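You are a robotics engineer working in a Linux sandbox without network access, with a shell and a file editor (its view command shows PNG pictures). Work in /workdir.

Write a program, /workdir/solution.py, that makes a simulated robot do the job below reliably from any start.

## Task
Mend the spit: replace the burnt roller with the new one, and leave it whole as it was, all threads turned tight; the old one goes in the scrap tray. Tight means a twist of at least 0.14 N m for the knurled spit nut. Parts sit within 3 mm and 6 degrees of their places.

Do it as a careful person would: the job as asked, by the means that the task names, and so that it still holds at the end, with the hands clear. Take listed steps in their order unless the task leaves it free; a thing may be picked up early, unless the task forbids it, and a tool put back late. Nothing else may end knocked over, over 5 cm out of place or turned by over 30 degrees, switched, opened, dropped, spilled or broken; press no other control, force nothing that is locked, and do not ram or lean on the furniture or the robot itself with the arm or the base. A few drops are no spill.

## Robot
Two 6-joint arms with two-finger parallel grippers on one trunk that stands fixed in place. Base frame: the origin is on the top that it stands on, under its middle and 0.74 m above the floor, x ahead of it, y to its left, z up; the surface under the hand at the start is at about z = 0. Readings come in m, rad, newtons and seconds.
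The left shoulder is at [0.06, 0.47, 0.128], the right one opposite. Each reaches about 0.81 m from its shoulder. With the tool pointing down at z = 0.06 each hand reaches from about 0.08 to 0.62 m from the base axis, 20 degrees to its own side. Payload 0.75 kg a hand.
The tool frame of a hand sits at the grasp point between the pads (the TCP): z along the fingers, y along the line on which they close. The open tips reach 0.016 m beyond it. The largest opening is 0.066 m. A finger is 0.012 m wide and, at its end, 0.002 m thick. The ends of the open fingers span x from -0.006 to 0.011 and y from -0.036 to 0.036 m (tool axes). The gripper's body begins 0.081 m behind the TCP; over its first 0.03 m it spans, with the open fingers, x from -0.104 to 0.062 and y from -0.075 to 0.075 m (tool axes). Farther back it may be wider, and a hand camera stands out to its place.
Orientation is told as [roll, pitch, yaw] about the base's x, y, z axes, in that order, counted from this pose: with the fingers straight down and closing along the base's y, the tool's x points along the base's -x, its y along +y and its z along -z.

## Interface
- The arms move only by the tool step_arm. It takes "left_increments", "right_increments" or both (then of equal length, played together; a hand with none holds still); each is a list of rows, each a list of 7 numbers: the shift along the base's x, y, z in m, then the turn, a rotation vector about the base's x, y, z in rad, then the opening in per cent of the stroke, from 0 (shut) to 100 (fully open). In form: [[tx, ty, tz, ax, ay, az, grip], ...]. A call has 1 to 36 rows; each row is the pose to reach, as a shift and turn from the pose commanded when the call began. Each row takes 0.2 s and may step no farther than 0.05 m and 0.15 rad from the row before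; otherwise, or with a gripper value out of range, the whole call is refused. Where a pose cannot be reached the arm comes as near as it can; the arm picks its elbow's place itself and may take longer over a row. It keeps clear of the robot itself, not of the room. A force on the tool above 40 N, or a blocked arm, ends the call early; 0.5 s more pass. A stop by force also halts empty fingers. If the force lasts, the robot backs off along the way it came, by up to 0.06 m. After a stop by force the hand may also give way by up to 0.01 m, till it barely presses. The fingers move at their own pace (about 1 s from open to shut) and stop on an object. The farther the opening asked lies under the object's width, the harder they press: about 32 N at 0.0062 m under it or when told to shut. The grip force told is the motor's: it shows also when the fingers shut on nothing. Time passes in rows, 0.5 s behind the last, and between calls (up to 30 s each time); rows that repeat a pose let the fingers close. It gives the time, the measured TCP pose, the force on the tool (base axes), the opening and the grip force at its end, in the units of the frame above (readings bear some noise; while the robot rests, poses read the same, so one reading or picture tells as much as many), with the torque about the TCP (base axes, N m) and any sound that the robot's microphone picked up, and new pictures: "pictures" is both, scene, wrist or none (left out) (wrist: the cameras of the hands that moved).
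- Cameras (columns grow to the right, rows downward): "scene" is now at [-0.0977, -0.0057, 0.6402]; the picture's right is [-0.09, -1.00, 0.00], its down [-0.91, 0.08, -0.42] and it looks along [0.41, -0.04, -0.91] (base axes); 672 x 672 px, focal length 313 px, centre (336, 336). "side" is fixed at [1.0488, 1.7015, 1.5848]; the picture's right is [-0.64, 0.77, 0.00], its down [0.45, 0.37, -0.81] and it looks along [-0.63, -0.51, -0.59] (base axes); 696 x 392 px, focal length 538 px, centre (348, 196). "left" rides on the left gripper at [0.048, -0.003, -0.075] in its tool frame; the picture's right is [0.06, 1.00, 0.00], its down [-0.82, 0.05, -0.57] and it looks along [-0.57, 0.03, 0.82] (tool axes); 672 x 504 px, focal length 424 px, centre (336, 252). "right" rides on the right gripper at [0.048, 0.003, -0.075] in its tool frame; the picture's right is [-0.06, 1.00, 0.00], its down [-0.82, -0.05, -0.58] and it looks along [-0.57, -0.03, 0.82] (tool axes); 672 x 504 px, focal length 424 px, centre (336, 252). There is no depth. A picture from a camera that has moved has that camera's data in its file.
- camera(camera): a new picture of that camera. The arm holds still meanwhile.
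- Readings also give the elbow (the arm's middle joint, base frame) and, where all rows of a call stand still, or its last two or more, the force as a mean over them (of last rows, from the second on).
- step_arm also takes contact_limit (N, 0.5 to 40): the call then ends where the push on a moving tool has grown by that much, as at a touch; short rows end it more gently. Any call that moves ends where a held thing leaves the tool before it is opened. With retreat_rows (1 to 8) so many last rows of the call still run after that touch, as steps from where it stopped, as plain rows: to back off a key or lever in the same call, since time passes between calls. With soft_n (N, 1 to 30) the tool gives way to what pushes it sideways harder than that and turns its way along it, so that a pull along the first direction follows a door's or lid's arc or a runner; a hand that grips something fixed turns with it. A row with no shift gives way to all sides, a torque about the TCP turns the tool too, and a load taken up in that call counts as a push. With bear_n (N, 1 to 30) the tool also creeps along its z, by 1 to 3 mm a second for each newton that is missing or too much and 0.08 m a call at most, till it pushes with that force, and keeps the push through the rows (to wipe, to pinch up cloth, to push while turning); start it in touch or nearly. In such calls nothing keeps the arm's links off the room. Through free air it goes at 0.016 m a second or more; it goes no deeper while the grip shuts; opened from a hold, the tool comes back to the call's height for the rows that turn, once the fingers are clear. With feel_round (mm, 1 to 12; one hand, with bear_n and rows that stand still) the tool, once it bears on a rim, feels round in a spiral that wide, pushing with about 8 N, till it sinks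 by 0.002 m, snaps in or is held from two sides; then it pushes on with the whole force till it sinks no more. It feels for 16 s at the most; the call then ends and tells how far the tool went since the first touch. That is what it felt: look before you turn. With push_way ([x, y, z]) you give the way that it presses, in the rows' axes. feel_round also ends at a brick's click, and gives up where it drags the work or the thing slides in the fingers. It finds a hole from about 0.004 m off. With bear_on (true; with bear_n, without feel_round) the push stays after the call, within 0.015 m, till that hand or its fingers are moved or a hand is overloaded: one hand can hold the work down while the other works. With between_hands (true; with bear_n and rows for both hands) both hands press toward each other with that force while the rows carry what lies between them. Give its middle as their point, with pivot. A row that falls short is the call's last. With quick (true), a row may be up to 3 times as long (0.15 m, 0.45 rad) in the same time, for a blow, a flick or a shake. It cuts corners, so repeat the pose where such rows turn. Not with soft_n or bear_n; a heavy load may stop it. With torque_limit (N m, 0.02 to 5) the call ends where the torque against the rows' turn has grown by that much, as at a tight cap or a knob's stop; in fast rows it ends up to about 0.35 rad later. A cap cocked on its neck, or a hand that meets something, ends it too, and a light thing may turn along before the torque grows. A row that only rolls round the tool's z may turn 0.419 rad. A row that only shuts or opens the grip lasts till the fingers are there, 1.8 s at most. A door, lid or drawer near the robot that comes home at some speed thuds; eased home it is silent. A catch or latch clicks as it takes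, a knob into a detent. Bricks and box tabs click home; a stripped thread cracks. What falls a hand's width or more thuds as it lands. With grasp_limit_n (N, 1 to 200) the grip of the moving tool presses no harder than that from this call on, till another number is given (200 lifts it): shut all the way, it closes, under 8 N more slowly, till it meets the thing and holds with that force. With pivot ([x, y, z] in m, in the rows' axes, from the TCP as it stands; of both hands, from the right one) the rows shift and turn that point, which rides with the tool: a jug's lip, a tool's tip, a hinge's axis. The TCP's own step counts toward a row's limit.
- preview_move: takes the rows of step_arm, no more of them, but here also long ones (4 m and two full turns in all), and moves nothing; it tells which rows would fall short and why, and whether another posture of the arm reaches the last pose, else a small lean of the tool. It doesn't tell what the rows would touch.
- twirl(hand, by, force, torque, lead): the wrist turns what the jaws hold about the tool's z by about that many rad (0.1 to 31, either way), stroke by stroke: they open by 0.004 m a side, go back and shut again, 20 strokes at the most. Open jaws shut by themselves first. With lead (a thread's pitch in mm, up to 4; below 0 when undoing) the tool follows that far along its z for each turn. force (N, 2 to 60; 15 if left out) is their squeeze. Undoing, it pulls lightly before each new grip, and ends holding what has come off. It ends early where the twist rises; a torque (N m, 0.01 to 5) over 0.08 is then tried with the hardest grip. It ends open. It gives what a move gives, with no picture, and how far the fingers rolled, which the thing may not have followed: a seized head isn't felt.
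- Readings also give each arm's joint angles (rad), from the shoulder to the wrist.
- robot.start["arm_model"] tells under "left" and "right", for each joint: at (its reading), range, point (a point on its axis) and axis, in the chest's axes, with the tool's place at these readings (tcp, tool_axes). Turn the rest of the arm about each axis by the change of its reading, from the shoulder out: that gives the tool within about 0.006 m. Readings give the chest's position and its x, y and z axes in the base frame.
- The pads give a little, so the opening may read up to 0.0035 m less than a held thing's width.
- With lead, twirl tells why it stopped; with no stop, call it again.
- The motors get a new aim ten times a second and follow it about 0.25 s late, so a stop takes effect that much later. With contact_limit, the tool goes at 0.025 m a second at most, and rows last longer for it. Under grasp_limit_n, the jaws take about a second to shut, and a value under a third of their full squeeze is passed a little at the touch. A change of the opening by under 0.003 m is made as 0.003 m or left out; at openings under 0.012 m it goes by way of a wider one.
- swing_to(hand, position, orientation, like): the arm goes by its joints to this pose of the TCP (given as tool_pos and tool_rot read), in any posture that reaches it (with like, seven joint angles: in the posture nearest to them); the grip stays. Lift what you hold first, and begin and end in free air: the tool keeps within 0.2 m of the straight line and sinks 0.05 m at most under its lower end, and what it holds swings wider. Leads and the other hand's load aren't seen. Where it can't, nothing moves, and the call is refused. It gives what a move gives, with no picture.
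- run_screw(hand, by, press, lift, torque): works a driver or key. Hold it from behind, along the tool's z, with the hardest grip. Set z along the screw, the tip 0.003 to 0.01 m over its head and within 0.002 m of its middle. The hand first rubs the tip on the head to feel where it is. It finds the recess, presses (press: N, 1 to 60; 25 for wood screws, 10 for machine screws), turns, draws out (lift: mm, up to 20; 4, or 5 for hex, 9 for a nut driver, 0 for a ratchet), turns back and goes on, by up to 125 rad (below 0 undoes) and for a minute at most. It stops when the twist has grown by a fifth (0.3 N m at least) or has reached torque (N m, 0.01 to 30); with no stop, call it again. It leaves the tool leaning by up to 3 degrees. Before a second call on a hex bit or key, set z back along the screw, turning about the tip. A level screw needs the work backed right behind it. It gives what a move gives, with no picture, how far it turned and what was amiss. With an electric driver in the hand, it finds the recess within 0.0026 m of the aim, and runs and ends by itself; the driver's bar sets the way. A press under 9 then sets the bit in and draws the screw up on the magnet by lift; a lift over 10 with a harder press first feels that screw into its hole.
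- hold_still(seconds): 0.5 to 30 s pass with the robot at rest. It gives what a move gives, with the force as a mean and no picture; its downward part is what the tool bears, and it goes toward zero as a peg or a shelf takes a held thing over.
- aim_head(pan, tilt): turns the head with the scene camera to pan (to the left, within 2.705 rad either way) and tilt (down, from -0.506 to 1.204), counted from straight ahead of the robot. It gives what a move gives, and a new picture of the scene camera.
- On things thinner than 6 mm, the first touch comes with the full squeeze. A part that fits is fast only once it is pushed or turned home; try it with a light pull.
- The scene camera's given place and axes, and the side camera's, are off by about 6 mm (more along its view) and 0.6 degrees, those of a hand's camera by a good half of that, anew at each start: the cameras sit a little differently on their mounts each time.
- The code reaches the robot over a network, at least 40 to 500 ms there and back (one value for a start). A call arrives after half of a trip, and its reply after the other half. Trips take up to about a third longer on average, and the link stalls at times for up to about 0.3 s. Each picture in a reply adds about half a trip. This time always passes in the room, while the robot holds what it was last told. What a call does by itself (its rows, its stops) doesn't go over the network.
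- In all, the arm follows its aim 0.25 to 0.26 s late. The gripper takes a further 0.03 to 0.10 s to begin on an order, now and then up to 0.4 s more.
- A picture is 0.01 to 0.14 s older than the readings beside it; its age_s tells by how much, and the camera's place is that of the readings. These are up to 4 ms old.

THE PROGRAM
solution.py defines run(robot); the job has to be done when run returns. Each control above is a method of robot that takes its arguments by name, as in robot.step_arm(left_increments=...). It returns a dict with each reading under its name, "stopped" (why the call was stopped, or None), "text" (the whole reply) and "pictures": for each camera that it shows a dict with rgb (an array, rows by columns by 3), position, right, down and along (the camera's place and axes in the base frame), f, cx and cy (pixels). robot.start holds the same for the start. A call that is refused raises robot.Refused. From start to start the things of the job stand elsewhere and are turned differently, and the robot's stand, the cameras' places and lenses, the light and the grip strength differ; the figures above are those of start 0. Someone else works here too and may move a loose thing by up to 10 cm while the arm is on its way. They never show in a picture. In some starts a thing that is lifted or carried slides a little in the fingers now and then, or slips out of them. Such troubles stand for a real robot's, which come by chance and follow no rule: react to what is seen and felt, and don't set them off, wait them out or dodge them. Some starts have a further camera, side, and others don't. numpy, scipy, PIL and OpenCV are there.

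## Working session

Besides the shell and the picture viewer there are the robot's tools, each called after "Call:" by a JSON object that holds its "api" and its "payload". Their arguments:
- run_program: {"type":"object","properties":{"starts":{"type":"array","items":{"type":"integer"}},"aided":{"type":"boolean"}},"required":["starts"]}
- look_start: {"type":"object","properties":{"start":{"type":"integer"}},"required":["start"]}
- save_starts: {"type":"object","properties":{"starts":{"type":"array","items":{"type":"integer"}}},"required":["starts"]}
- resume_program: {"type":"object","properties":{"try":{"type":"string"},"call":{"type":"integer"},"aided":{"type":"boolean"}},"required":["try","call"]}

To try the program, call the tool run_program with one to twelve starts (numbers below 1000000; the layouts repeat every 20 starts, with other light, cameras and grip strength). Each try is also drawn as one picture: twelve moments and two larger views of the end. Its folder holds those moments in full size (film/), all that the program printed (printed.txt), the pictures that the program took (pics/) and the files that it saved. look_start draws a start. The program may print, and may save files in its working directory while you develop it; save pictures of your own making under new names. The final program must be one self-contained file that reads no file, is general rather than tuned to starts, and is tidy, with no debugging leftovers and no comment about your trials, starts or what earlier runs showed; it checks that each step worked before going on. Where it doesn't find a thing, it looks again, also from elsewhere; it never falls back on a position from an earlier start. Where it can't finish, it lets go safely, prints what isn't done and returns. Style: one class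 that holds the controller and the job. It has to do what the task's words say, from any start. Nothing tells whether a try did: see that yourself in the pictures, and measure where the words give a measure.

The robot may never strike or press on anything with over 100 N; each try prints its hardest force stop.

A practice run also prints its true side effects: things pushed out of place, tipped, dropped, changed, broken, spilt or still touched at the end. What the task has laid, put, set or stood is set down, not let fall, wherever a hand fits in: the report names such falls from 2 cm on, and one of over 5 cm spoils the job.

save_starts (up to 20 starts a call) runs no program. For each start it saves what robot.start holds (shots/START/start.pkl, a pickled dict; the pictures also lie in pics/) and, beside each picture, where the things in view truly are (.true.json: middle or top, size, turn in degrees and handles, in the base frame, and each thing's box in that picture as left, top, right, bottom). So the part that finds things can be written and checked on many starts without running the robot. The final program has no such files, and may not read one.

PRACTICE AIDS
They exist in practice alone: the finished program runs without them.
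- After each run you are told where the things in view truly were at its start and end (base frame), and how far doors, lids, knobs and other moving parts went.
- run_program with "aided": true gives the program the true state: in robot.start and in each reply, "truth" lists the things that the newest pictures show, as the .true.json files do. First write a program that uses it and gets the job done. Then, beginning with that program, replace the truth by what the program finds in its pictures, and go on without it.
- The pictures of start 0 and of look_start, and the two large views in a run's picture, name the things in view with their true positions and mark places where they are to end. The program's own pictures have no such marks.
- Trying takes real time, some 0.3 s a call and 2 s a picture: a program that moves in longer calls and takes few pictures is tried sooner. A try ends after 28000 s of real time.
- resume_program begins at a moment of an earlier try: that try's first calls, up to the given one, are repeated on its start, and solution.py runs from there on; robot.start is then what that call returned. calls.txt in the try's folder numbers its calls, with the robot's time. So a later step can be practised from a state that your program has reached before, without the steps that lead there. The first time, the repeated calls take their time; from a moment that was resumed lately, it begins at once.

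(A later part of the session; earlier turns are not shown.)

View /workdir/v/a.png

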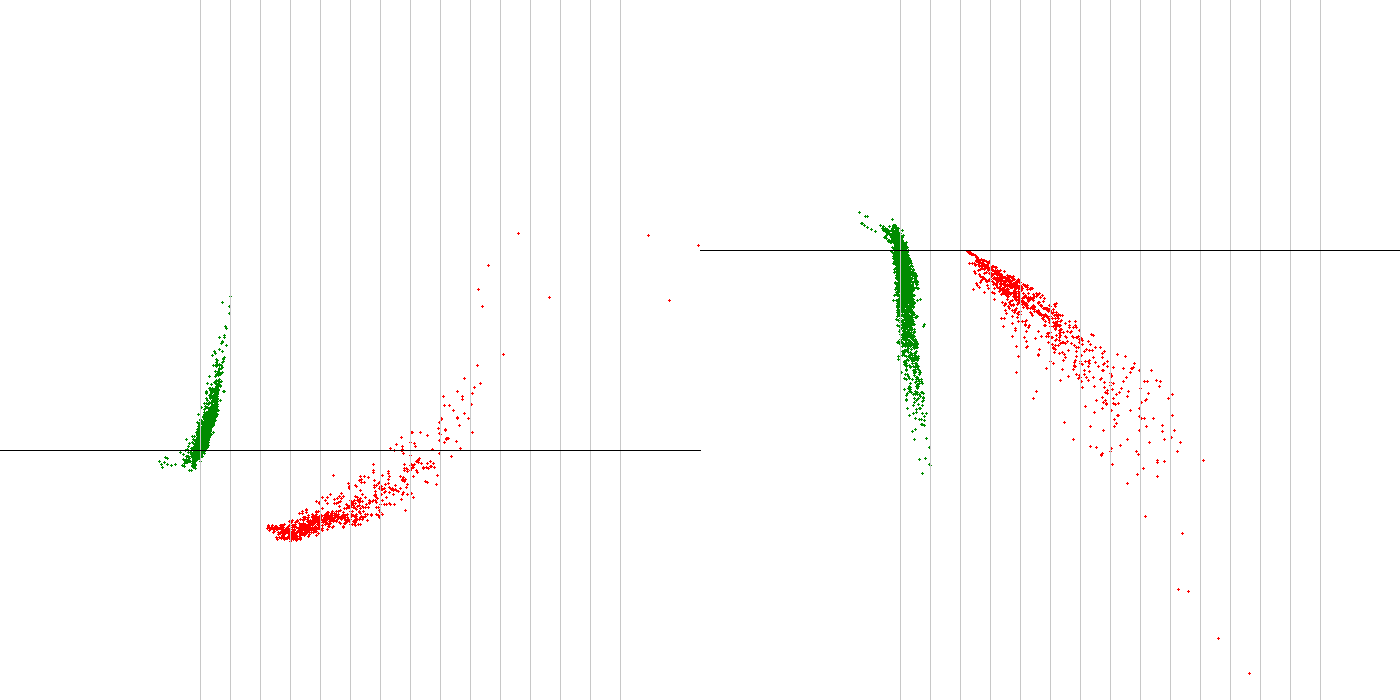

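```bash
cd /workdir && cat mk.sh && wc -l src/*.py dev/tail.py && cat src/a_geo.py src/b_vis.py
```

```text
#!/bin/sh
cd /workdir && cat src/*.py dev/tail.py > solution.py && python -m py_compile solution.py
  125 src/a_geo.py
  243 src/b_vis.py
  221 src/b_wfind.py
  126 src/b_xplan.py
  163 src/c_arm.py
  548 src/d_job.py
   30 dev/tail.py
 1456 total
"""Mend the cone spit: swap its burnt roller for the new one and put it together again."""
from types import SimpleNamespace as Record

import cv2
import numpy as np
from scipy import ndimage
from scipy.optimize import least_squares
from scipy.spatial.transform import Rotation

UP = np.array([0.0, 0.0, 1.0])
TOOL_DOWN = np.diag([-1.0, 1.0, -1.0])
STROKE = 0.066
PAD = np.array([0.0035, 0.0, 0.009])  # middle of the pads in tool axes
FRICTION = np.array([3.0, 16.0, 10.5, 3.6, 5.4, 2.7]) * 1e-3  # rad by which each joint trails its aim
JOINT_RANGE = np.array([[-1.325, -1.0, 0.62, -1.3, -1.7, -2.95], [1.05, 1.15, 2.7, 1.3, 2.14, 2.95]])  # as of the left arm


# ---------------------------------------------------------------- geometry

def turn(vector):
    return cv2.Rodrigues(np.asarray(vector, float))[0]


def turn_of(matrix):
    return Rotation.from_matrix(matrix).as_rotvec()


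def about_y(angle):
    c, s = np.cos(angle), np.sin(angle)
    return np.array([[c, 0, s], [0, 1, 0], [-s, 0, c]])


def about_z(angle):
    c, s = np.cos(angle), np.sin(angle)
    return np.array([[c, -s, 0], [s, c, 0], [0, 0, 1]])


def wrap(angle, period=2 * np.pi):
    return (angle + period / 2) % period - period / 2


def norm(vector):
    return np.linalg.norm(vector, axis=-1)


def unit(vector):
    return vector / np.maximum(norm(vector)[..., None], 1e-12)


def bearing(vector):
    return np.arctan2(vector[1], vector[0])


def flat(point):
    return np.array([point[0], point[1], 0.0])


def swing(way, goal):
    """The shortest turn that brings one direction onto another."""
    across = np.cross(way, goal)
    return turn(unit(across) * np.arctan2(norm(across), way @ goal))


def attitude(yaw, lean=0.0):
    """Tool axes with the fingers down, leaning towards yaw and closing level, across it."""
    return about_z(yaw) @ about_y(-lean) @ TOOL_DOWN


def forward(arm, q):
    """Tool place and axes at the joint angles q."""
    waist = about_z(q[0])
    fore = waist @ about_y(q[1] + q[2])
    axes = fore @ about_z(q[3]) @ about_y(q[4]) @ about_z(q[5])
    upper = waist @ about_y(q[1] + arm.kink)
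    return arm.shoulder + arm.upper * upper[:, 2] + arm.fore * fore[:, 2] + arm.hand * axes[:, 2], axes


def inverse(arm, place, axes, near=np.zeros(6)):
    """Joint angles for a tool pose, with the wrist's posture nearest to near."""
    wrist = place - arm.hand * axes[:, 2] - arm.shoulder
    span = min(norm(wrist), arm.upper + arm.fore - 1e-9)
    slope = np.arctan2(np.hypot(wrist[0], wrist[1]), wrist[2])
    upper = slope - np.arccos(np.clip((span**2 + arm.upper**2 - arm.fore**2) / (2 * span * arm.upper), -1, 1))
    fore = slope + np.arccos(np.clip((span**2 + arm.fore**2 - arm.upper**2) / (2 * span * arm.fore), -1, 1))
    waist = bearing(wrist)
    rest = (about_z(waist) @ about_y(fore)).T @ axes
    twist = near[3] + wrap(bearing(rest[:, 2]) - near[3], np.pi)
    rest = about_z(-twist) @ rest
    roll = near[5] + wrap(np.arctan2(rest[1, 0], rest[1, 1]) - near[5])
    return np.array([waist, upper - arm.kink, fore - upper + arm.kink, twist, np.arctan2(rest[0, 2], rest[2, 2]), roll])


def sag(arm, q):
    """Steady part of the difference between the joints' aim and their angles."""
    lever = arm.fore * np.sin(q[1] + q[2]) + arm.upper * np.sin(q[1] + arm.kink)
    return arm.bias + [0, -0.045 * lever, -0.003, 0, 0, 0]


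def within_reach(arm, q, margin=0.0):
    reading = (q - arm.offset) * [arm.side, 1, 1, 1, 1, 1]
    spare = np.minimum(reading - JOINT_RANGE[0], JOINT_RANGE[1] - reading) / [1, 1, 3, 1, 1, 1]
    return spare.min() > margin and abs(reading[4]) > 0.3


def make_arm(start, name):
    model, chest = start["arm_model"][name], np.array(start["chest position"])
    point, at = np.array(model["point"]), model["at"]
    upper = point[3] - point[1]
    along = upper @ np.cross(model["axis"][1], UP)
    arm = Record(name=name, side=1 if name == "left" else -1, shoulder=point[1] + chest, upper=norm(upper),
                 fore=norm(point[5] - point[3]), hand=norm(model["tcp"] - point[5]),
                 kink=np.arctan2(along, upper[2]) - at[1], bias=np.zeros(6), offset=np.zeros(6), mount=np.zeros(6),
                 grip=100.0, held=None, way_out=None, adrift=True)
    place, axes = tool_reading(start, name)
    picture = start["pictures"][name]
    eye_axes = Rotation.from_matrix(np.array([picture["right"], picture["down"], picture["along"]]).T).as_matrix()
    arm.eye, arm.eye_axes, arm.aim = (picture["position"] - place) @ axes, axes.T @ eye_axes, (place, axes)
    arm.focal, arm.centre, arm.size = picture["f"], np.array([picture["cx"], picture["cy"]]) - 0.5, picture["rgb"].shape[:2]
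    return arm


def tool_reading(reply, name):
    return np.array(reply[name + "_tool_pos"]), Rotation.from_euler("xyz", reply[name + "_tool_rot"]).as_matrix() @ TOOL_DOWN


# ---------------------------------------------------------------- shapes

def shape_of(cones=(), rims=(), lines=(), screens=()):
    """Cones are (low z, high z, low radius, high radius), rims (radius, z); screens only hide edges."""
    return Record(cones=list(cones), rims=list(rims), lines=[np.array(line) for line in lines], screens=list(screens))


def part_of(colour, cones, rims, seat, tips):
    """A part's shape from its foot up, its foot's height on the spit, and how far above the foot the fingertips go."""
    return Record(colour=colour, shape=shape_of(cones, rims), height=cones[-1][1], radius=cones[0][2],
                  taper=cones[0][2] - cones[0][3], seat=seat, tips=tips)


def roller(colour, low, high, seat):
    return part_of(colour, [(0, 0.032, low, high)], [(low, 0), (high, 0.032), (0.0045, 0), (0.0045, 0.032)], seat, 0.014)


PARTS = {
    "large roller": roller("orange", 0.0278, 0.0238, 0.093),
    "burnt roller": roller("dark", 0.0238, 0.0200, 0.125),
    "new roller": roller("orange", 0.0238, 0.0200, 0.125),
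    "small roller": roller("orange", 0.0200, 0.0160, 0.157),
    "disc": part_of("steel", [(0, 0.008, 0.017, 0.017)], [(0.017, 0), (0.017, 0.008), (0.0055, 0.008)], 0.189, 0.0012),
    "nut": part_of("brass", [(0.003, 0.014, 0.0137, 0.0137)], [(0.0137, 0.003), (0.0137, 0.014), (0.0042, 0.014)],
                   0.1977, 0.003),
    "cap": part_of("dark", [(0, 0.017, 0.009, 0.009), (0.017, 0.023, 0.009, 0.004)], [(0.009, 0), (0.004, 0.023)],
                   0.213, 0.004),
}
AS_FOUND = ["large roller", "burnt roller", "small roller", "disc", "nut", "cap"]
MENDED = ["large roller", "new roller", "small roller", "disc", "nut", "cap"]
PIN_TIP = 0.226


def spit_shape(stack, lift=0.0, stand=False):
    """The spindle with the named parts on it, the last one raised by lift, from the foot of the stand."""
    cones, rims, top = [(0.090, 0.093, 0.03, 0.03)], [(0.03, 0.093), (0.0278, 0.093)], 0.093
    for name in stack:
        part = PARTS[name]
        foot = part.seat + lift * (name == stack[-1])
        cones += [(low + foot, high + foot, *radii) for low, high, *radii in part.shape.cones]
        rims += [(radius, z + foot) for radius, z in part.shape.rims if radius > 0.0056 and (z > 0 or name == "disc")]
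        top = foot + part.height
    if top < 0.2:
        cones.append((top, 0.21, 0.004, 0.004))
    if "cap" in stack:
        rims.append((0.004, top))
    else:
        cones.append((max(top, 0.212), 0.2245, 0.0025, 0.0025))
    corners = np.array([(1, 1, 0), (-1, 1, 0), (-1, -1, 0), (1, -1, 0)]) * 0.068 + 0.014 * UP
    lines = [(0.95 * a + 0.05 * b, 0.05 * a + 0.95 * b) for a, b in zip(corners, np.roll(corners, 1, 0))]
    return shape_of(cones, rims, lines if stand else (), [(0.014, 0.06, 0.024, 0.021)])


def ring(radius, z, count):
    angle = (np.arange(count) + 0.5) * 2 * np.pi / count
    return np.stack([radius * np.cos(angle), radius * np.sin(angle), np.full(count, z)], 1)


def finger_points(points, width, side):
    return (np.array(points) + [0, width / 2, 0]) * [1, side, 1]


def finger_shape(width):
    edges = [[(0.0075, 0, 0.0162), (-0.001, 0, 0.0165)], [(-0.0035, 0.0006, 0.0113), (-0.020, 0.0051, -0.030)],
             [(0.0083, 0.0048, 0.0126), (0.0135, 0.0188, -0.0164)]]
    return shape_of(lines=[finger_points(edge, width, side) for side in (1, -1) for edge in edges])


def screened(points, eye, cones):
    """Which of the points a cone hides from the eye."""
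    sight = eye - points
    rise = np.where(np.abs(sight[:, 2]) < 1e-9, 1e-9, sight[:, 2])
    hidden = np.zeros(len(points), bool)
    for low, high, low_radius, high_radius in cones:
        ends = (np.array([[low + 1e-4], [high - 1e-4]]) - points[:, 2]) / rise
        first, last = np.maximum(ends.min(0), 0), np.minimum(ends.max(0), 1)
        taper = (high_radius - low_radius) / (high - low)
        radius, growth = low_radius - 2e-4 + taper * (points[:, 2] - low), taper * rise
        a = (sight[:, :2] ** 2).sum(1) - growth**2
        b = (points[:, :2] * sight[:, :2]).sum(1) - radius * growth
        c = (points[:, :2] ** 2).sum(1) - radius**2
        nearest = np.clip(-b / np.where(np.abs(a) < 1e-12, 1e-12, a), first, last)
        hidden |= (first < last) & (np.min([a * t * t + 2 * b * t + c for t in (first, last, nearest)], 0) < 0)
    return hidden


def outline(shape, eye, spacing):
    """Points and directions of the edges that an eye sees, spacing rad apart, in the shape's own axes."""
    points, ways, lines = [], [], list(shape.lines)
    for radius, z in shape.rims:
        count = int(np.clip(2 * np.pi * radius / norm(eye - z * UP) / spacing, 10, 90))
        points.append(ring(radius, z, count))
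        ways.append(np.cross(UP, ring(1, 0, count)))
    for low, high, low_radius, high_radius in shape.cones:
        share = (low_radius + (high_radius - low_radius) * (eye[2] - low) / (high - low)) / max(norm(eye[:2]), 1e-9)
        for side in (1, -1) if abs(share) < 1 else ():
            out = about_z(bearing(eye) + side * np.arccos(share))[:, 0]
            lines.append((low_radius * out + low * UP, high_radius * out + high * UP))
    for a, b in lines:
        count = int(np.clip(norm(np.cross(b - a, unit(eye - a))) / norm(eye - a) / spacing, 1, 36))
        points.append(a + (np.arange(count)[:, None] + 0.5) / count * (b - a))
        ways.append(np.tile(unit(b - a), (count, 1)))
    points, ways = np.concatenate(points), np.concatenate(ways)
    seen = ~screened(points, eye, shape.cones + shape.screens)
    return points[seen], ways[seen]


# ---------------------------------------------------------------- pictures

def view_from(arm, place, axes):
    """The hand's camera at a tool pose, as yet without a picture."""
    return Record(eye=place + axes @ (arm.eye + arm.mount[:3]), axes=axes @ turn(arm.mount[3:]) @ arm.eye_axes,
                  focal=arm.focal, centre=arm.centre, size=arm.size)


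def make_view(arm, picture):
    colours = cv2.GaussianBlur(picture["rgb"].astype(np.float32), (0, 0), 0.8)
    tints = np.log(colours + 8) @ np.float32([[1 / 3, 1, 0], [1 / 3, -1, 1], [1 / 3, 0, -1]])
    view = Record(arm=arm, q=arm.q, lab=cv2.cvtColor(colours / 255, cv2.COLOR_RGB2Lab), tints=tints,
                  free=past_hand(arm))
    view.rgb = picture["rgb"]  # dev
    return place_view(view)


def place_view(view):
    """Put the view's camera where the arm's present calibration has it."""
    vars(view).update(vars(view_from(view.arm, *forward(view.arm, view.q + view.arm.offset))))
    return view


def project(view, points):
    local = (points - view.eye) @ view.axes
    return view.centre + view.focal * local[..., :2] / np.maximum(local[..., 2:], 1e-3)


def rays(view, pixels):
    pixels = np.asarray(pixels, float)
    return unit(np.concatenate([(pixels - view.centre) / view.focal, np.ones_like(pixels[..., :1])], -1) @ view.axes.T)


def sample(image, pixels):
    pixels = pixels.astype(np.float32)
    return cv2.remap(image, pixels[..., 0], pixels[..., 1], cv2.INTER_LINEAR, borderMode=cv2.BORDER_REPLICATE)


def silhouette(view, shape, origin, axes):
    """Mask of the pixels that a shape's cones cover."""
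    mask = np.zeros(view.size, np.uint8)
    for low, high, low_radius, high_radius in shape.cones + shape.screens:
        points = np.concatenate([ring(low_radius, low, 24), ring(high_radius, high, 24)]) @ axes.T + origin
        cv2.fillConvexPoly(mask, cv2.convexHull(np.clip(project(view, points), -5000, 5000).astype(np.int32)), 1)
    return mask


def past_hand(arm, held=None):
    """Mask of the pixels that the hand's own fingers, and a thing held in them, leave free."""
    view = view_from(arm, np.zeros(3), np.eye(3))
    free = np.pad(np.ones(np.subtract(arm.size, 8), np.uint8), 4)
    corners = [(0.0095, -0.001, 0.017), (-0.002, -0.001, 0.017), (-0.036, 0.008, -0.065), (-0.03, 0.3, -0.06),
               (0.0185, 0.3, -0.032), (0.0175, 0.026, -0.032)]
    for side in (1, -1):
        cv2.fillPoly(free, [project(view, finger_points(corners, arm.width, side)).astype(np.int32)], 0)
    if held:
        free[cv2.dilate(silhouette(view, PARTS[held.name].shape, held.origin, held.axes), np.ones((11, 11))) > 0] = 0
    return free


def edges_in(view, shape, origin, axes, gap=5.0):
    """A shape's visible edge points, their pixels and the edges' normals there."""
    points, ways = outline(shape, (view.eye - origin) @ axes, gap / view.focal)
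    places = points @ axes.T + origin
    pixels = project(view, places)
    along = unit(project(view, places + 1e-4 * ways @ axes.T) - pixels)
    return points, pixels, along[:, ::-1] * [1, -1]


def is_free(view, pixels):
    return sample(view.free, pixels[None] if pixels.ndim == 2 else pixels).reshape(pixels.shape[:-1]) > 0


def contrast(view, pixels, normals):
    return norm(sample(view.lab, pixels + 0.75 * normals) - sample(view.lab, pixels - 0.75 * normals)) / 1.5


def nearest_edges(view, pixels, normals, window):
    """Distance along each normal to the likeliest edge within the window, and its contrast."""
    shifts = np.arange(-window, window + 0.1, 0.5)
    strength = contrast(view, pixels[:, None] + shifts[:, None] * normals[:, None], normals[:, None])
    inner = strength[:, 1:-1]
    peak = (inner >= strength[:, :-2]) & (inner > strength[:, 2:])
    score = peak * inner / (inner + 4) * np.exp(-0.5 * (shifts[1:-1] / (0.7 * window)) ** 2)
    rows, best = np.arange(len(pixels)), score.argmax(1) + 1
    before, at, after = (strength[rows, best + step] for step in (-1, 0, 1))
    fine = np.clip(0.5 * (before - after) / np.minimum(before - 2 * at + after, -1e-6), -0.5, 0.5)
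    return shifts[best] + 0.5 * fine, at * (score.max(1) > 0)


def best_shift(view, shape, origin, axes, reach):
    """The shape's origin, moved across the line of sight to where its edges show best."""
    _, pixels, normals = edges_in(view, shape, origin, axes, 7)
    steps = np.arange(-reach, reach + 1, 2.0)
    shifts = np.stack(np.meshgrid(steps, steps), -1).reshape(-1, 1, 2)
    strength = contrast(view, pixels + shifts, normals)
    score = (strength / (strength + 4) * is_free(view, pixels + shifts)).mean(1)
    best = shifts[cv2.GaussianBlur(score.reshape(len(steps), -1), (0, 0), 0.7).argmax(), 0]
    middle = pixels.mean(0)
    distance = norm(origin + axes @ (UP * max([cone[1] for cone in shape.cones], default=0) / 2) - view.eye)
    return origin + (rays(view, middle + best) - rays(view, middle)) * distance


def fit_shape(view, shape, origin, axes, slack, pivot=np.zeros(3), windows=(6, 4, 3, 2, 2), expected=None):
    """Draw a shape onto the picture's edges.

    slack tells how far its pivot may shift along, and it may turn about, the base's axes from the expected pose.
    The score is the share of its visible edge points that the picture bears out.
    """
    home, home_axes = expected or (origin, axes)
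    stiffness = 4 / np.square(slack)
    for window in windows:
        points, pixels, normals = edges_in(view, shape, origin, axes)
        free = is_free(view, pixels)
        if free.sum() < 12:
            return Record(origin=origin, axes=axes, score=0.0, seen=0.0, evidence=0.0)
        points, pixels, normals = points[free], pixels[free], normals[free]
        shift, strength = nearest_edges(view, pixels, normals, window)
        targets = pixels + shift[:, None] * normals
        for _ in range(4):
            places, centre = points @ axes.T + origin, origin + axes @ pivot
            local = (places - view.eye) @ view.axes
            miss = ((targets - project(view, places)) * normals).sum(1)
            depth = -(normals * local[:, :2]).sum(1, keepdims=True) / local[:, 2:]
            pull = view.focal / local[:, 2:] * np.hstack([normals, depth]) @ view.axes.T
            slopes = np.hstack([pull, np.cross(places - centre, pull)])
            weights = strength**2 / (strength**2 + 4) / (1 + (miss / (0.3 * window)) ** 2) ** 2
            back = np.concatenate([home + home_axes @ pivot - centre, turn_of(home_axes @ axes.T)])
            step = np.linalg.solve(slopes.T * weights @ slopes + np.diag(stiffness),
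                                   slopes.T @ (weights * miss) + stiffness * back)
            axes = turn(step[3:]) @ axes
            origin = centre + step[:3] - axes @ pivot
    good = (np.abs(miss) < 1.0) & (strength > 1.5)
    return Record(origin=origin, axes=axes, score=good.mean(), seen=free.mean(), evidence=(good - 0.45).sum(),
                  good=good,  # dev
                  points=points, targets=targets, normals=normals, weights=weights)
```

```bash
cd /workdir && cat src/b_wfind.py src/b_xplan.py
```

```text
# ---------------------------------------------------------------- finding things

COLOURS = {  # ranges of brightness, redness and yellowness, as logarithms over those of the table's wood
    "wood": [(-0.35, 0.45), (-0.07, 0.07), (-0.11, 0.2)],
    "white": [(-0.1, 1.0), (-0.22, -0.06), (-0.32, -0.11)],
    "blue": [(-1.6, 0.15), (-1.0, -0.14), (-1.0, -0.2)],
    "red": [(-2.2, 0.2), (0.33, 2.0), (-0.4, 0.9)],
    "orange": [(-1.25, 0.1), (0.07, 0.32), (0.16, 1.15)],
    "brass": [(-2.0, 0.3), (-0.05, 0.4), (1.0, 3.0)],
    "dark": [(-4.0, -1.1), (-0.3, 0.45), (-0.5, 1.0)],
    "steel": [(-1.1, 1.0), (-0.25, -0.04), (-0.35, -0.08)],
}
CELL = 0.005
GRID = np.stack(np.meshgrid(np.arange(-0.1, 0.65, CELL), np.arange(-0.62, 0.62, CELL), [0.0], indexing="ij"), -1)[:, :, 0]


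def read_off(view, image, points):
    """An image's values where the points show, and whether they show."""
    pixels = project(view, points)
    return sample(image, pixels), is_free(view, pixels) & ((points - view.eye) @ view.axes[:, 2] > 0.03)


def wood_tint(views):
    near = (np.abs(GRID[..., 0] - 0.2) < 0.15) & (np.abs(GRID[..., 1]) < 0.35)
    tints = np.concatenate([tint[seen & near] for tint, seen in (read_off(view, view.tints, GRID) for view in views)])
    tints = tints[(tints[:, 0] > np.percentile(tints[:, 0], 80) - 0.45) & (tints[:, 1] < 0.4)]
    return np.median(tints[np.abs(tints[:, 2] - np.percentile(tints[:, 2], 80)) < 0.1], 0)


def coloured(view, colour):
    return (cv2.inRange(view.tints, *(np.transpose(COLOURS[colour]) + view.arm.wood)) & view.free).astype(np.float32)


def colour_votes(views, colour, height):
    """For each cell of the grid at a height: in how many views it has the colour, and in how many it shows."""
    readings = [read_off(view, coloured(view, colour), GRID + height * UP) for view in views]
    return sum(share * seen for share, seen in readings), sum(seen * 1.0 for _, seen in readings)


def disc_mean(image, radius):
    kernel = cv2.getStructuringElement(cv2.MORPH_ELLIPSE, (2 * round(radius / CELL) + 1,) * 2)
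    return cv2.filter2D(image.astype(np.float32), -1, kernel / kernel.sum())


def peaks(image, spacing, least, count):
    """Places on the grid where an image is highest, the best first."""
    image, places = image.copy(), []
    while len(places) < count and image.max() > least:
        places.append(GRID.reshape(-1, 3)[image.argmax()])
        image[norm(GRID - places[-1]) < spacing] = least
    return places


def merit(fit):
    return fit.score * min(1.0, fit.seen / 0.6)


def fit_whole_spit(view, stack, origin, axes, reach):
    shape = spit_shape(stack, stand=True)
    return fit_shape(view, shape, best_shift(view, shape, origin, axes, reach), axes, [0.02] * 3 + [0.06, 0.06, 0.15],
                     0.1 * UP, (9, 6, 4, 3, 2, 2))


def find_spit(views, stack):
    """The stand's place and turn, from its blue plate under the orange roller."""
    fits = []
    for view in views:
        plate, shown = colour_votes([view], "blue", 0.014)
        roller_side = GRID + 0.026 * unit((view.eye - GRID) * [1, 1, 0]) + 0.109 * UP
        orange = read_off(view, coloured(view, "orange"), roller_side)[0]
        for place in peaks(disc_mean(plate, 0.065) * (0.2 + disc_mean(orange, 0.012)), 0.05, 0.12, 2):
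            fits += [fit_whole_spit(view, stack, place, about_z(yaw), 24) for yaw in np.arange(6) * np.pi / 12]
    best = max(fits, key=merit, default=None)
    if best and merit(best) > 0.7:
        return flat(best.origin), about_z(bearing(best.axes[:, 0]))


def fit_spindle(view, stack, origin, axes, lift=0.0):
    """The spindle, which is loose in its stand and may lean a little."""
    shape = spit_shape(stack, lift)
    return fit_shape(view, shape, best_shift(view, shape, origin, axes, 20), axes, [0.004, 0.004, 0.001, 0.04, 0.04, 0.001],
                     0.04 * UP, (8, 6, 4, 3, 2, 2), (origin, axes))


def fit_held(arm, view):
    """The held part in tool axes. It may have slid or swung between the pads."""
    own, held, part = Record(**{**vars(view), **vars(view_from(arm, np.zeros(3), np.eye(3)))}), arm.held, PARTS[arm.held.name]
    pivot = (PAD - held.origin) @ held.axes
    starts = (held.origin, best_shift(own, part.shape, held.origin, held.axes, 30))
    return max((fit_shape(own, part.shape, start, held.axes, [0.003, 0.0005, 0.003, 0.02, 0.1, 0.02], pivot,
                          (8, 6, 4, 3, 2, 2), (held.origin, held.axes)) for start in starts), key=lambda fit: fit.score)


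def fit_fingers(arm, views):
    """Match the open fingers' edges, which stay dark while the background changes."""
    light = np.max([view.lab[..., :1] for view in views], 0)
    view = view_from(arm, np.zeros(3), np.eye(3))
    view.lab = np.clip(light / np.percentile(light, 70), 0.35, 0.75) * np.float32([100, 0, 0])
    view.free, shape, home = np.ones(arm.size, np.uint8), finger_shape(STROKE), (np.zeros(3), np.eye(3))
    return fit_shape(view, shape, best_shift(view, shape, *home, 36), np.eye(3), [0.004] * 3 + [0.01] * 3, arm.eye,
                     (30, 20, 12, 6, 3, 2), home)


def edge_misses(view, fit, origin, axes):
    miss = ((fit.targets - project(view, fit.points @ axes.T + origin)) * fit.normals).sum(1)
    return miss * np.sqrt(fit.weights * 25 / len(miss))


def calibrate(arms, views, stack, origin, axes):
    """Find the arms' joint offsets and camera mounts, and the stand's pose, that agree with all views."""
    fingers = [fit_fingers(arm, [view for view in views if view.arm is arm]) for arm in arms]
    spread = np.tile([0.04] * 6 + [0.003] * 3 + [0.006] * 3, 2)

    def misses(values):
        terms = [values[3:] / spread]
        for arm, fit, own in zip(arms, fingers, values[3:].reshape(2, 12)):
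            arm.offset, arm.mount = own[:6].copy(), own[6:].copy()
            terms.append(edge_misses(view_from(arm, np.zeros(3), np.eye(3)), fit, np.zeros(3), np.eye(3)))
        return np.concatenate(terms + [edge_misses(place_view(view), fit, flat(values), about_z(values[2]))
                                       for view, fit in matches])

    values = np.concatenate([origin[:2], [bearing(axes[:, 0])]] + [np.r_[arm.offset, arm.mount] for arm in arms])
    for reach in (90, 10):
        fits = [fit_whole_spit(place_view(view), stack, flat(values), about_z(values[2]), reach) for view in views]
        matches = [(view, fit) for view, fit in zip(views, fits) if merit(fit) > 0.62]
        values = least_squares(misses, values, loss="soft_l1").x
        misses(values)
    for view in views:
        place_view(view)
    sure = [view.arm for view, fit in matches if norm(edge_misses(view, fit, flat(values), about_z(values[2]))) < 5]
    print("calibrate", len(matches), len(sure), [round(f.score, 2) for f in fingers], values[:3], *[np.degrees(a.offset).round(1) for a in arms])  # dev
    if not all(fit.score > 0.7 and sum(other is arm for other in sure) >= 3 for arm, fit in zip(arms, fingers)):
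        raise RuntimeError("the views of the spit don't agree")
    return flat(values), about_z(values[2])


def balls_at(points, radius):
    return np.column_stack([points, np.broadcast_to(radius, len(points))])


def find_tray(views):
    """The middle of the red tray's floor, and balls that fill the tray."""
    red, shown = colour_votes(views, "red", 0.03)
    fit = disc_mean(np.clip((4 * red - 2 * shown) / np.maximum(shown, 1), -2, 1), 0.065)
    print("   tray", fit.max())  # dev
    for peak in peaks(fit, 0, 0.55, 1):
        middle = GRID[(fit > fit.max() - 0.08) & (norm(GRID - peak) < 0.04)].mean(0)
        cells = ((red > 0.7 * shown) & (norm(GRID - middle) < 0.095))[::2, ::2]
        return Record(floor=middle + 0.004 * UP, balls=balls_at(GRID[::2, ::2][cells] + 0.029 * UP, 0.007))


def map_table(views, stand):
    """How much bare wood there is round each cell, and balls for the leaflet and the head's pole."""
    (wood, shown), (white, _) = (colour_votes(views, colour, 0.0) for colour in ("wood", "white"))
    bare = ndimage.binary_closing((wood > 0.45 * shown) & (wood > 1.5))
    leaflet = ndimage.binary_closing((white > 0.4 * shown) & (wood < 0.5) & (norm(GRID - stand) > 0.1), iterations=4)
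    leaflet = ndimage.binary_opening(leaflet, iterations=4)
    rim = GRID[::3, ::3][leaflet[::3, ::3] & ~ndimage.binary_erosion(leaflet[::3, ::3])]
    pole = [(-0.2 * max(z - 0.1, 0), 0, z, 0.055 if z < 0.1 else 0.025) for z in np.arange(0.02, 0.6, 0.03)]
    slope = UP + 0.45 * unit(min(rim - stand, key=norm, default=0 * UP))  # the leaflet leans back
    walls = [balls_at(rim + z * slope, 0.008) for z in np.arange(0.01, 0.27, 0.035)]
    return ndimage.distance_transform_edt(bare) * CELL, np.concatenate([pole] + walls)


def standing(spot):
    return Record(origin=spot, axes=np.eye(3), doubt=0.1)


def lying(part, spot, yaw):
    """The pose of a part on its side, with its middle above a spot."""
    axes = about_z(yaw) @ about_y(np.pi / 2 + part.taper / part.height)
    return Record(origin=spot + (part.radius - part.taper / 2) * UP - axes[:, 2] * part.height / 2, axes=axes, doubt=1.0)


def middle_of(part, thing):
    return thing.origin + thing.axes[:, 2] * part.height / 2


def resting_poses(part, spot):
    """Poses in which a part may be above a spot: standing, leaning on something, on its side or upside down."""
    turns = [np.eye(3)] + [turn(0.35 * about_z(yaw)[:, 0]) for yaw in np.arange(8) * np.pi / 4]
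    turns += [about_y(np.pi)] * (part is not PARTS["disc"])
    middle = spot + (part.height / 2 + 0.004) * UP
    return ([Record(origin=middle - axes[:, 2] * part.height / 2, axes=axes, doubt=1.0) for axes in turns]
            + [lying(part, spot, yaw) for yaw in np.arange(16) * np.pi / 8])


def fit_part(view, part, thing, reach):
    """A loose part near a pose, whose doubt tells how unsure its height and its lean are."""
    slack = [0.02, 0.02, 0.001 + 0.005 * thing.doubt] + [0.12 * thing.doubt] * 3
    return fit_shape(view, part.shape, best_shift(view, part.shape, thing.origin, thing.axes, reach), thing.axes, slack,
                     UP * part.height / 2, (8, 6, 4, 3, 2, 2), (thing.origin, thing.axes))


def fit_any_way_up(view, part, spot, reach):
    return max((fit_part(view, part, pose, reach) for pose in resting_poses(part, spot)), key=lambda fit: fit.evidence)


def colour_share(view, part, fit):
    inside = (silhouette(view, part.shape, fit.origin, fit.axes) & view.free) > 0
    return coloured(view, part.colour)[inside].mean() if inside.any() else 0.0


def find_part(views, part, taken):
    """The pose of a part that lies loose, away from the places that other things take."""
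    fits, level = [], part.height / 2 + 0.004
    open_top = np.all([norm(GRID - flat(place)) > radius for place, radius in taken], 0)
    for view in views:
        share = disc_mean(colour_votes([view], part.colour, level)[0], part.radius)
        blob = share - disc_mean(share, 2.5 * part.radius)
        for place in peaks(blob * open_top, 0.04, 0.15, 3):
            fit = fit_any_way_up(view, part, place, 12)
            fit.view = view  # dev
            if merit(fit) > 0.6 and colour_share(view, part, fit) > 0.3:
                fits.append(fit)
    for fit in fits: print("   cand", fit.origin, fit.axes[:, 2].round(2), round(merit(fit), 2), round(colour_share(fit.view, part, fit), 2))  # dev
    best = max(fits, default=None,
               key=lambda fit: merit(fit) + 0.1 * sum(norm(other.origin - fit.origin) < 0.025 for other in fits))
    return best and Record(origin=best.origin, axes=best.axes, doubt=1.0)


# ---------------------------------------------------------------- planning

HAND = np.array([[(-0.008, -0.037, -0.015), (0.012, 0.037, 0.016)],  # boxes round the fingers and the body, in tool axes
                 [(-0.03, -0.065, -0.081), (0.02, 0.065, -0.015)],
                 [(-0.104, -0.075, -0.2), (0.068, 0.075, -0.07)]])
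TRAVEL_HEIGHT = 0.31
LEANS = np.radians([0, 3, 6, 9, 12, 15, 18, 22])  # of the tool against a part's axis, for work at the spit
TURNING_LEANS = np.radians([-12, 27, -22, 33, -30, 40, -35, 47, -40, 52, -45, 57])  # from which a part can still be stood up
ANY_LEANS = np.concatenate([LEANS, TURNING_LEANS, np.radians(np.outer(np.arange(65, 160, 7), [-1, 1]).ravel())])


def room(arm, q, balls):
    """How near the hand, its load and the forearm come to any of the balls (middle and radius)."""
    place, axes = forward(arm, q)
    local = (balls[:, :3] - place) @ axes
    gaps = [norm(local - np.clip(local, *box)) for box in HAND]
    if arm.held:
        part = PARTS[arm.held.name]
        gaps.append(norm(local - arm.held.origin - arm.held.axes[:, 2] * part.height / 2) - part.radius - 0.002)
    from_wrist = balls[:, :3] - place + arm.hand * axes[:, 2]
    back = -(about_z(q[0]) @ about_y(q[1] + q[2]))[:, 2]
    gaps.append(norm(from_wrist - np.clip(from_wrist @ back, 0, arm.fore)[:, None] * back) - 0.04)
    body_low = place[2] + (HAND[2] * axes[2]).min(0).sum()
    return min((np.min(gaps, 0) - balls[:, 3]).min(), body_low)


def tip_drop(axes):
    """How far the fingertips reach below the middle of the pads."""
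    return 0.007 * abs(axes[2, 2]) + 0.006 * abs(axes[2, 0])


def hold_on(name, lean):
    """Where a part sits in tool axes when the tool leans against the part's own axis."""
    part, tool = PARTS[name], attitude(0, lean)
    height = part.tips + tip_drop(tool)
    return Record(name=name, origin=PAD - (height if abs(lean) < 2 else part.height - height) * tool[2], axes=tool.T)


def best_pose(arm, hold, origin, axes, away, balls, margin=0.0):
    """The roomiest way to have the hand at a part: joint angles there and away from there, or None."""
    options = []
    for yaw in np.arange(24) * np.pi / 12:
        tool = axes @ about_z(yaw) @ hold.axes.T
        place = origin - tool @ hold.origin
        at, off = inverse(arm, place, tool), inverse(arm, place + away(tool), tool)
        if abs(tool[2, 1]) < 0.4 and within_reach(arm, at, margin) and within_reach(arm, off, margin):
            gap = min(room(arm, at, balls), room(arm, off, balls))
            cost = -40 * min(gap, 0.025) + 0.1 * at[5] ** 2 + at[3] ** 2 + max(0.0, 1 - off[2]) + 10 * tool[2, 1] ** 2
            if gap > 0.002 and place[2] + (HAND[0] * tool[2]).min(0).sum() > -0.006:
                options.append(Record(arm=arm, hold=hold, tool=tool, at=at, off=off, cost=cost))
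    return min(options, key=lambda option: option.cost, default=None)


def raised(arm, q):
    """Joint angles with an untwisted forearm that have the tool at travelling height, about above where q has it."""
    place, axes = forward(arm, q)
    if q[4] < 0:
        high = inverse(arm, flat(place) + TRAVEL_HEIGHT * UP, axes, q)
        return np.array([*high[:3], 0, min(high[4], -0.35), 0])
    if place[2] > TRAVEL_HEIGHT - 0.04:
        return q
    out = np.clip(norm(flat(place - arm.shoulder)), 0.22, 0.46) * about_z(q[0])[:, 0]
    return inverse(arm, flat(arm.shoulder) + out + TRAVEL_HEIGHT * UP, attitude(q[0] - q[5]), q)


def sweep(arm, q, goal):
    """Joint path from q to goal on which the tool's height changes evenly."""
    (here, _), (there, _) = forward(arm, q), forward(arm, goal)
    change = np.abs(goal - q)
    count = int(max(norm(there - here) / 0.035, change[:5].max() / 0.11, (change[5] + change[0]) / 0.33)) + 1
    path = []
    for share in np.arange(1, count + 1) / count:
        angles = q + share * (goal - q)
        place, axes = forward(arm, angles)
        low = here[2] + share * (there[2] - here[2]) - place[2]
        path.append(inverse(arm, place + low * UP, axes, angles) if low > 0.002 and min(q[4], goal[4]) > 0.4 else angles)
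    return path


def straight(arm, q, place, axes, step):
    """Joint path on which the tool goes in a line from the angles q to a pose."""
    here, here_axes = forward(arm, q)
    change = turn_of(axes @ here_axes.T)
    count = int(max(norm(place - here) / step, norm(change) / 0.1)) + 1
    path = [q]
    for share in np.arange(1, count + 1) / count:
        path.append(inverse(arm, here + share * (place - here), turn(share * change) @ here_axes, path[-1]))
    return path[1:]


def overviews(arm, centre, stack_height):
    """Four different postures from which the hand's camera sees a place, and what stands there, past the fingers."""
    chance, free, pool = np.random.default_rng(0), past_hand(arm), []
    marks = centre + np.concatenate([ring(0.085, 0.01, 12), np.linspace(0, stack_height, 8)[:, None] * UP])
    for _ in range(1500):
        eye = centre + chance.uniform([-0.3, -0.35, 0.36], [0.35, 0.35, 0.46])
        sight = unit(centre + 0.4 * stack_height * UP - eye)
        axes = turn(sight * chance.uniform(-0.9, 0.9)) @ attitude(bearing(sight), np.arccos(-sight[2]) - chance.uniform(0.3, 0.55))
        place = eye - axes @ arm.eye
        q = inverse(arm, place, axes)
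        if within_reach(arm, q) and min(q[4] - 0.6, q[1] + 0.5, q[2] - 0.8, place[2] - 0.315, eye[0] - 0.08) > 0:
            view = Record(**vars(view_from(arm, place, axes)), free=free)
            pool += [q] * int(-0.95 < sight[2] < -0.65 and is_free(view, project(view, marks)).mean() > 0.8)
    chosen = [arm.q]
    for _ in range(min(4, len(pool))):
        chosen.append(max(pool, key=lambda q: norm((q - chosen) * [1.5, 1, 1, 1, 1, 0.35]).min()))
    return sorted(chosen[1:], key=lambda q: arm.side * q[5])


def vantage(arm, q, marks, balls):
    """Joint angles near q, with the wrist alone turned, from which most marks show past the hand."""
    free, gap = cv2.erode(past_hand(arm, arm.held), np.ones((17, 17))), min(room(arm, q, balls), 0.03)

    def worth(angles):
        view = Record(**vars(view_from(arm, *forward(arm, angles))), free=free)
        return is_free(view, project(view, marks)).mean() - 0.5 * norm(angles - q)

    steps = np.linspace(-0.3, 0.3, 9)
    options = sorted((q + [0, 0, 0, twist, pitch, 0] for twist in steps for pitch in steps), key=worth, reverse=True)
    return next((angles for angles in options if within_reach(arm, angles) and room(arm, angles, balls) > gap - 0.004), q)


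def rim_marks(rims, origin, axes):
    return np.concatenate([ring(radius, z, 8) for radius, z in rims]) @ axes.T + origin
```

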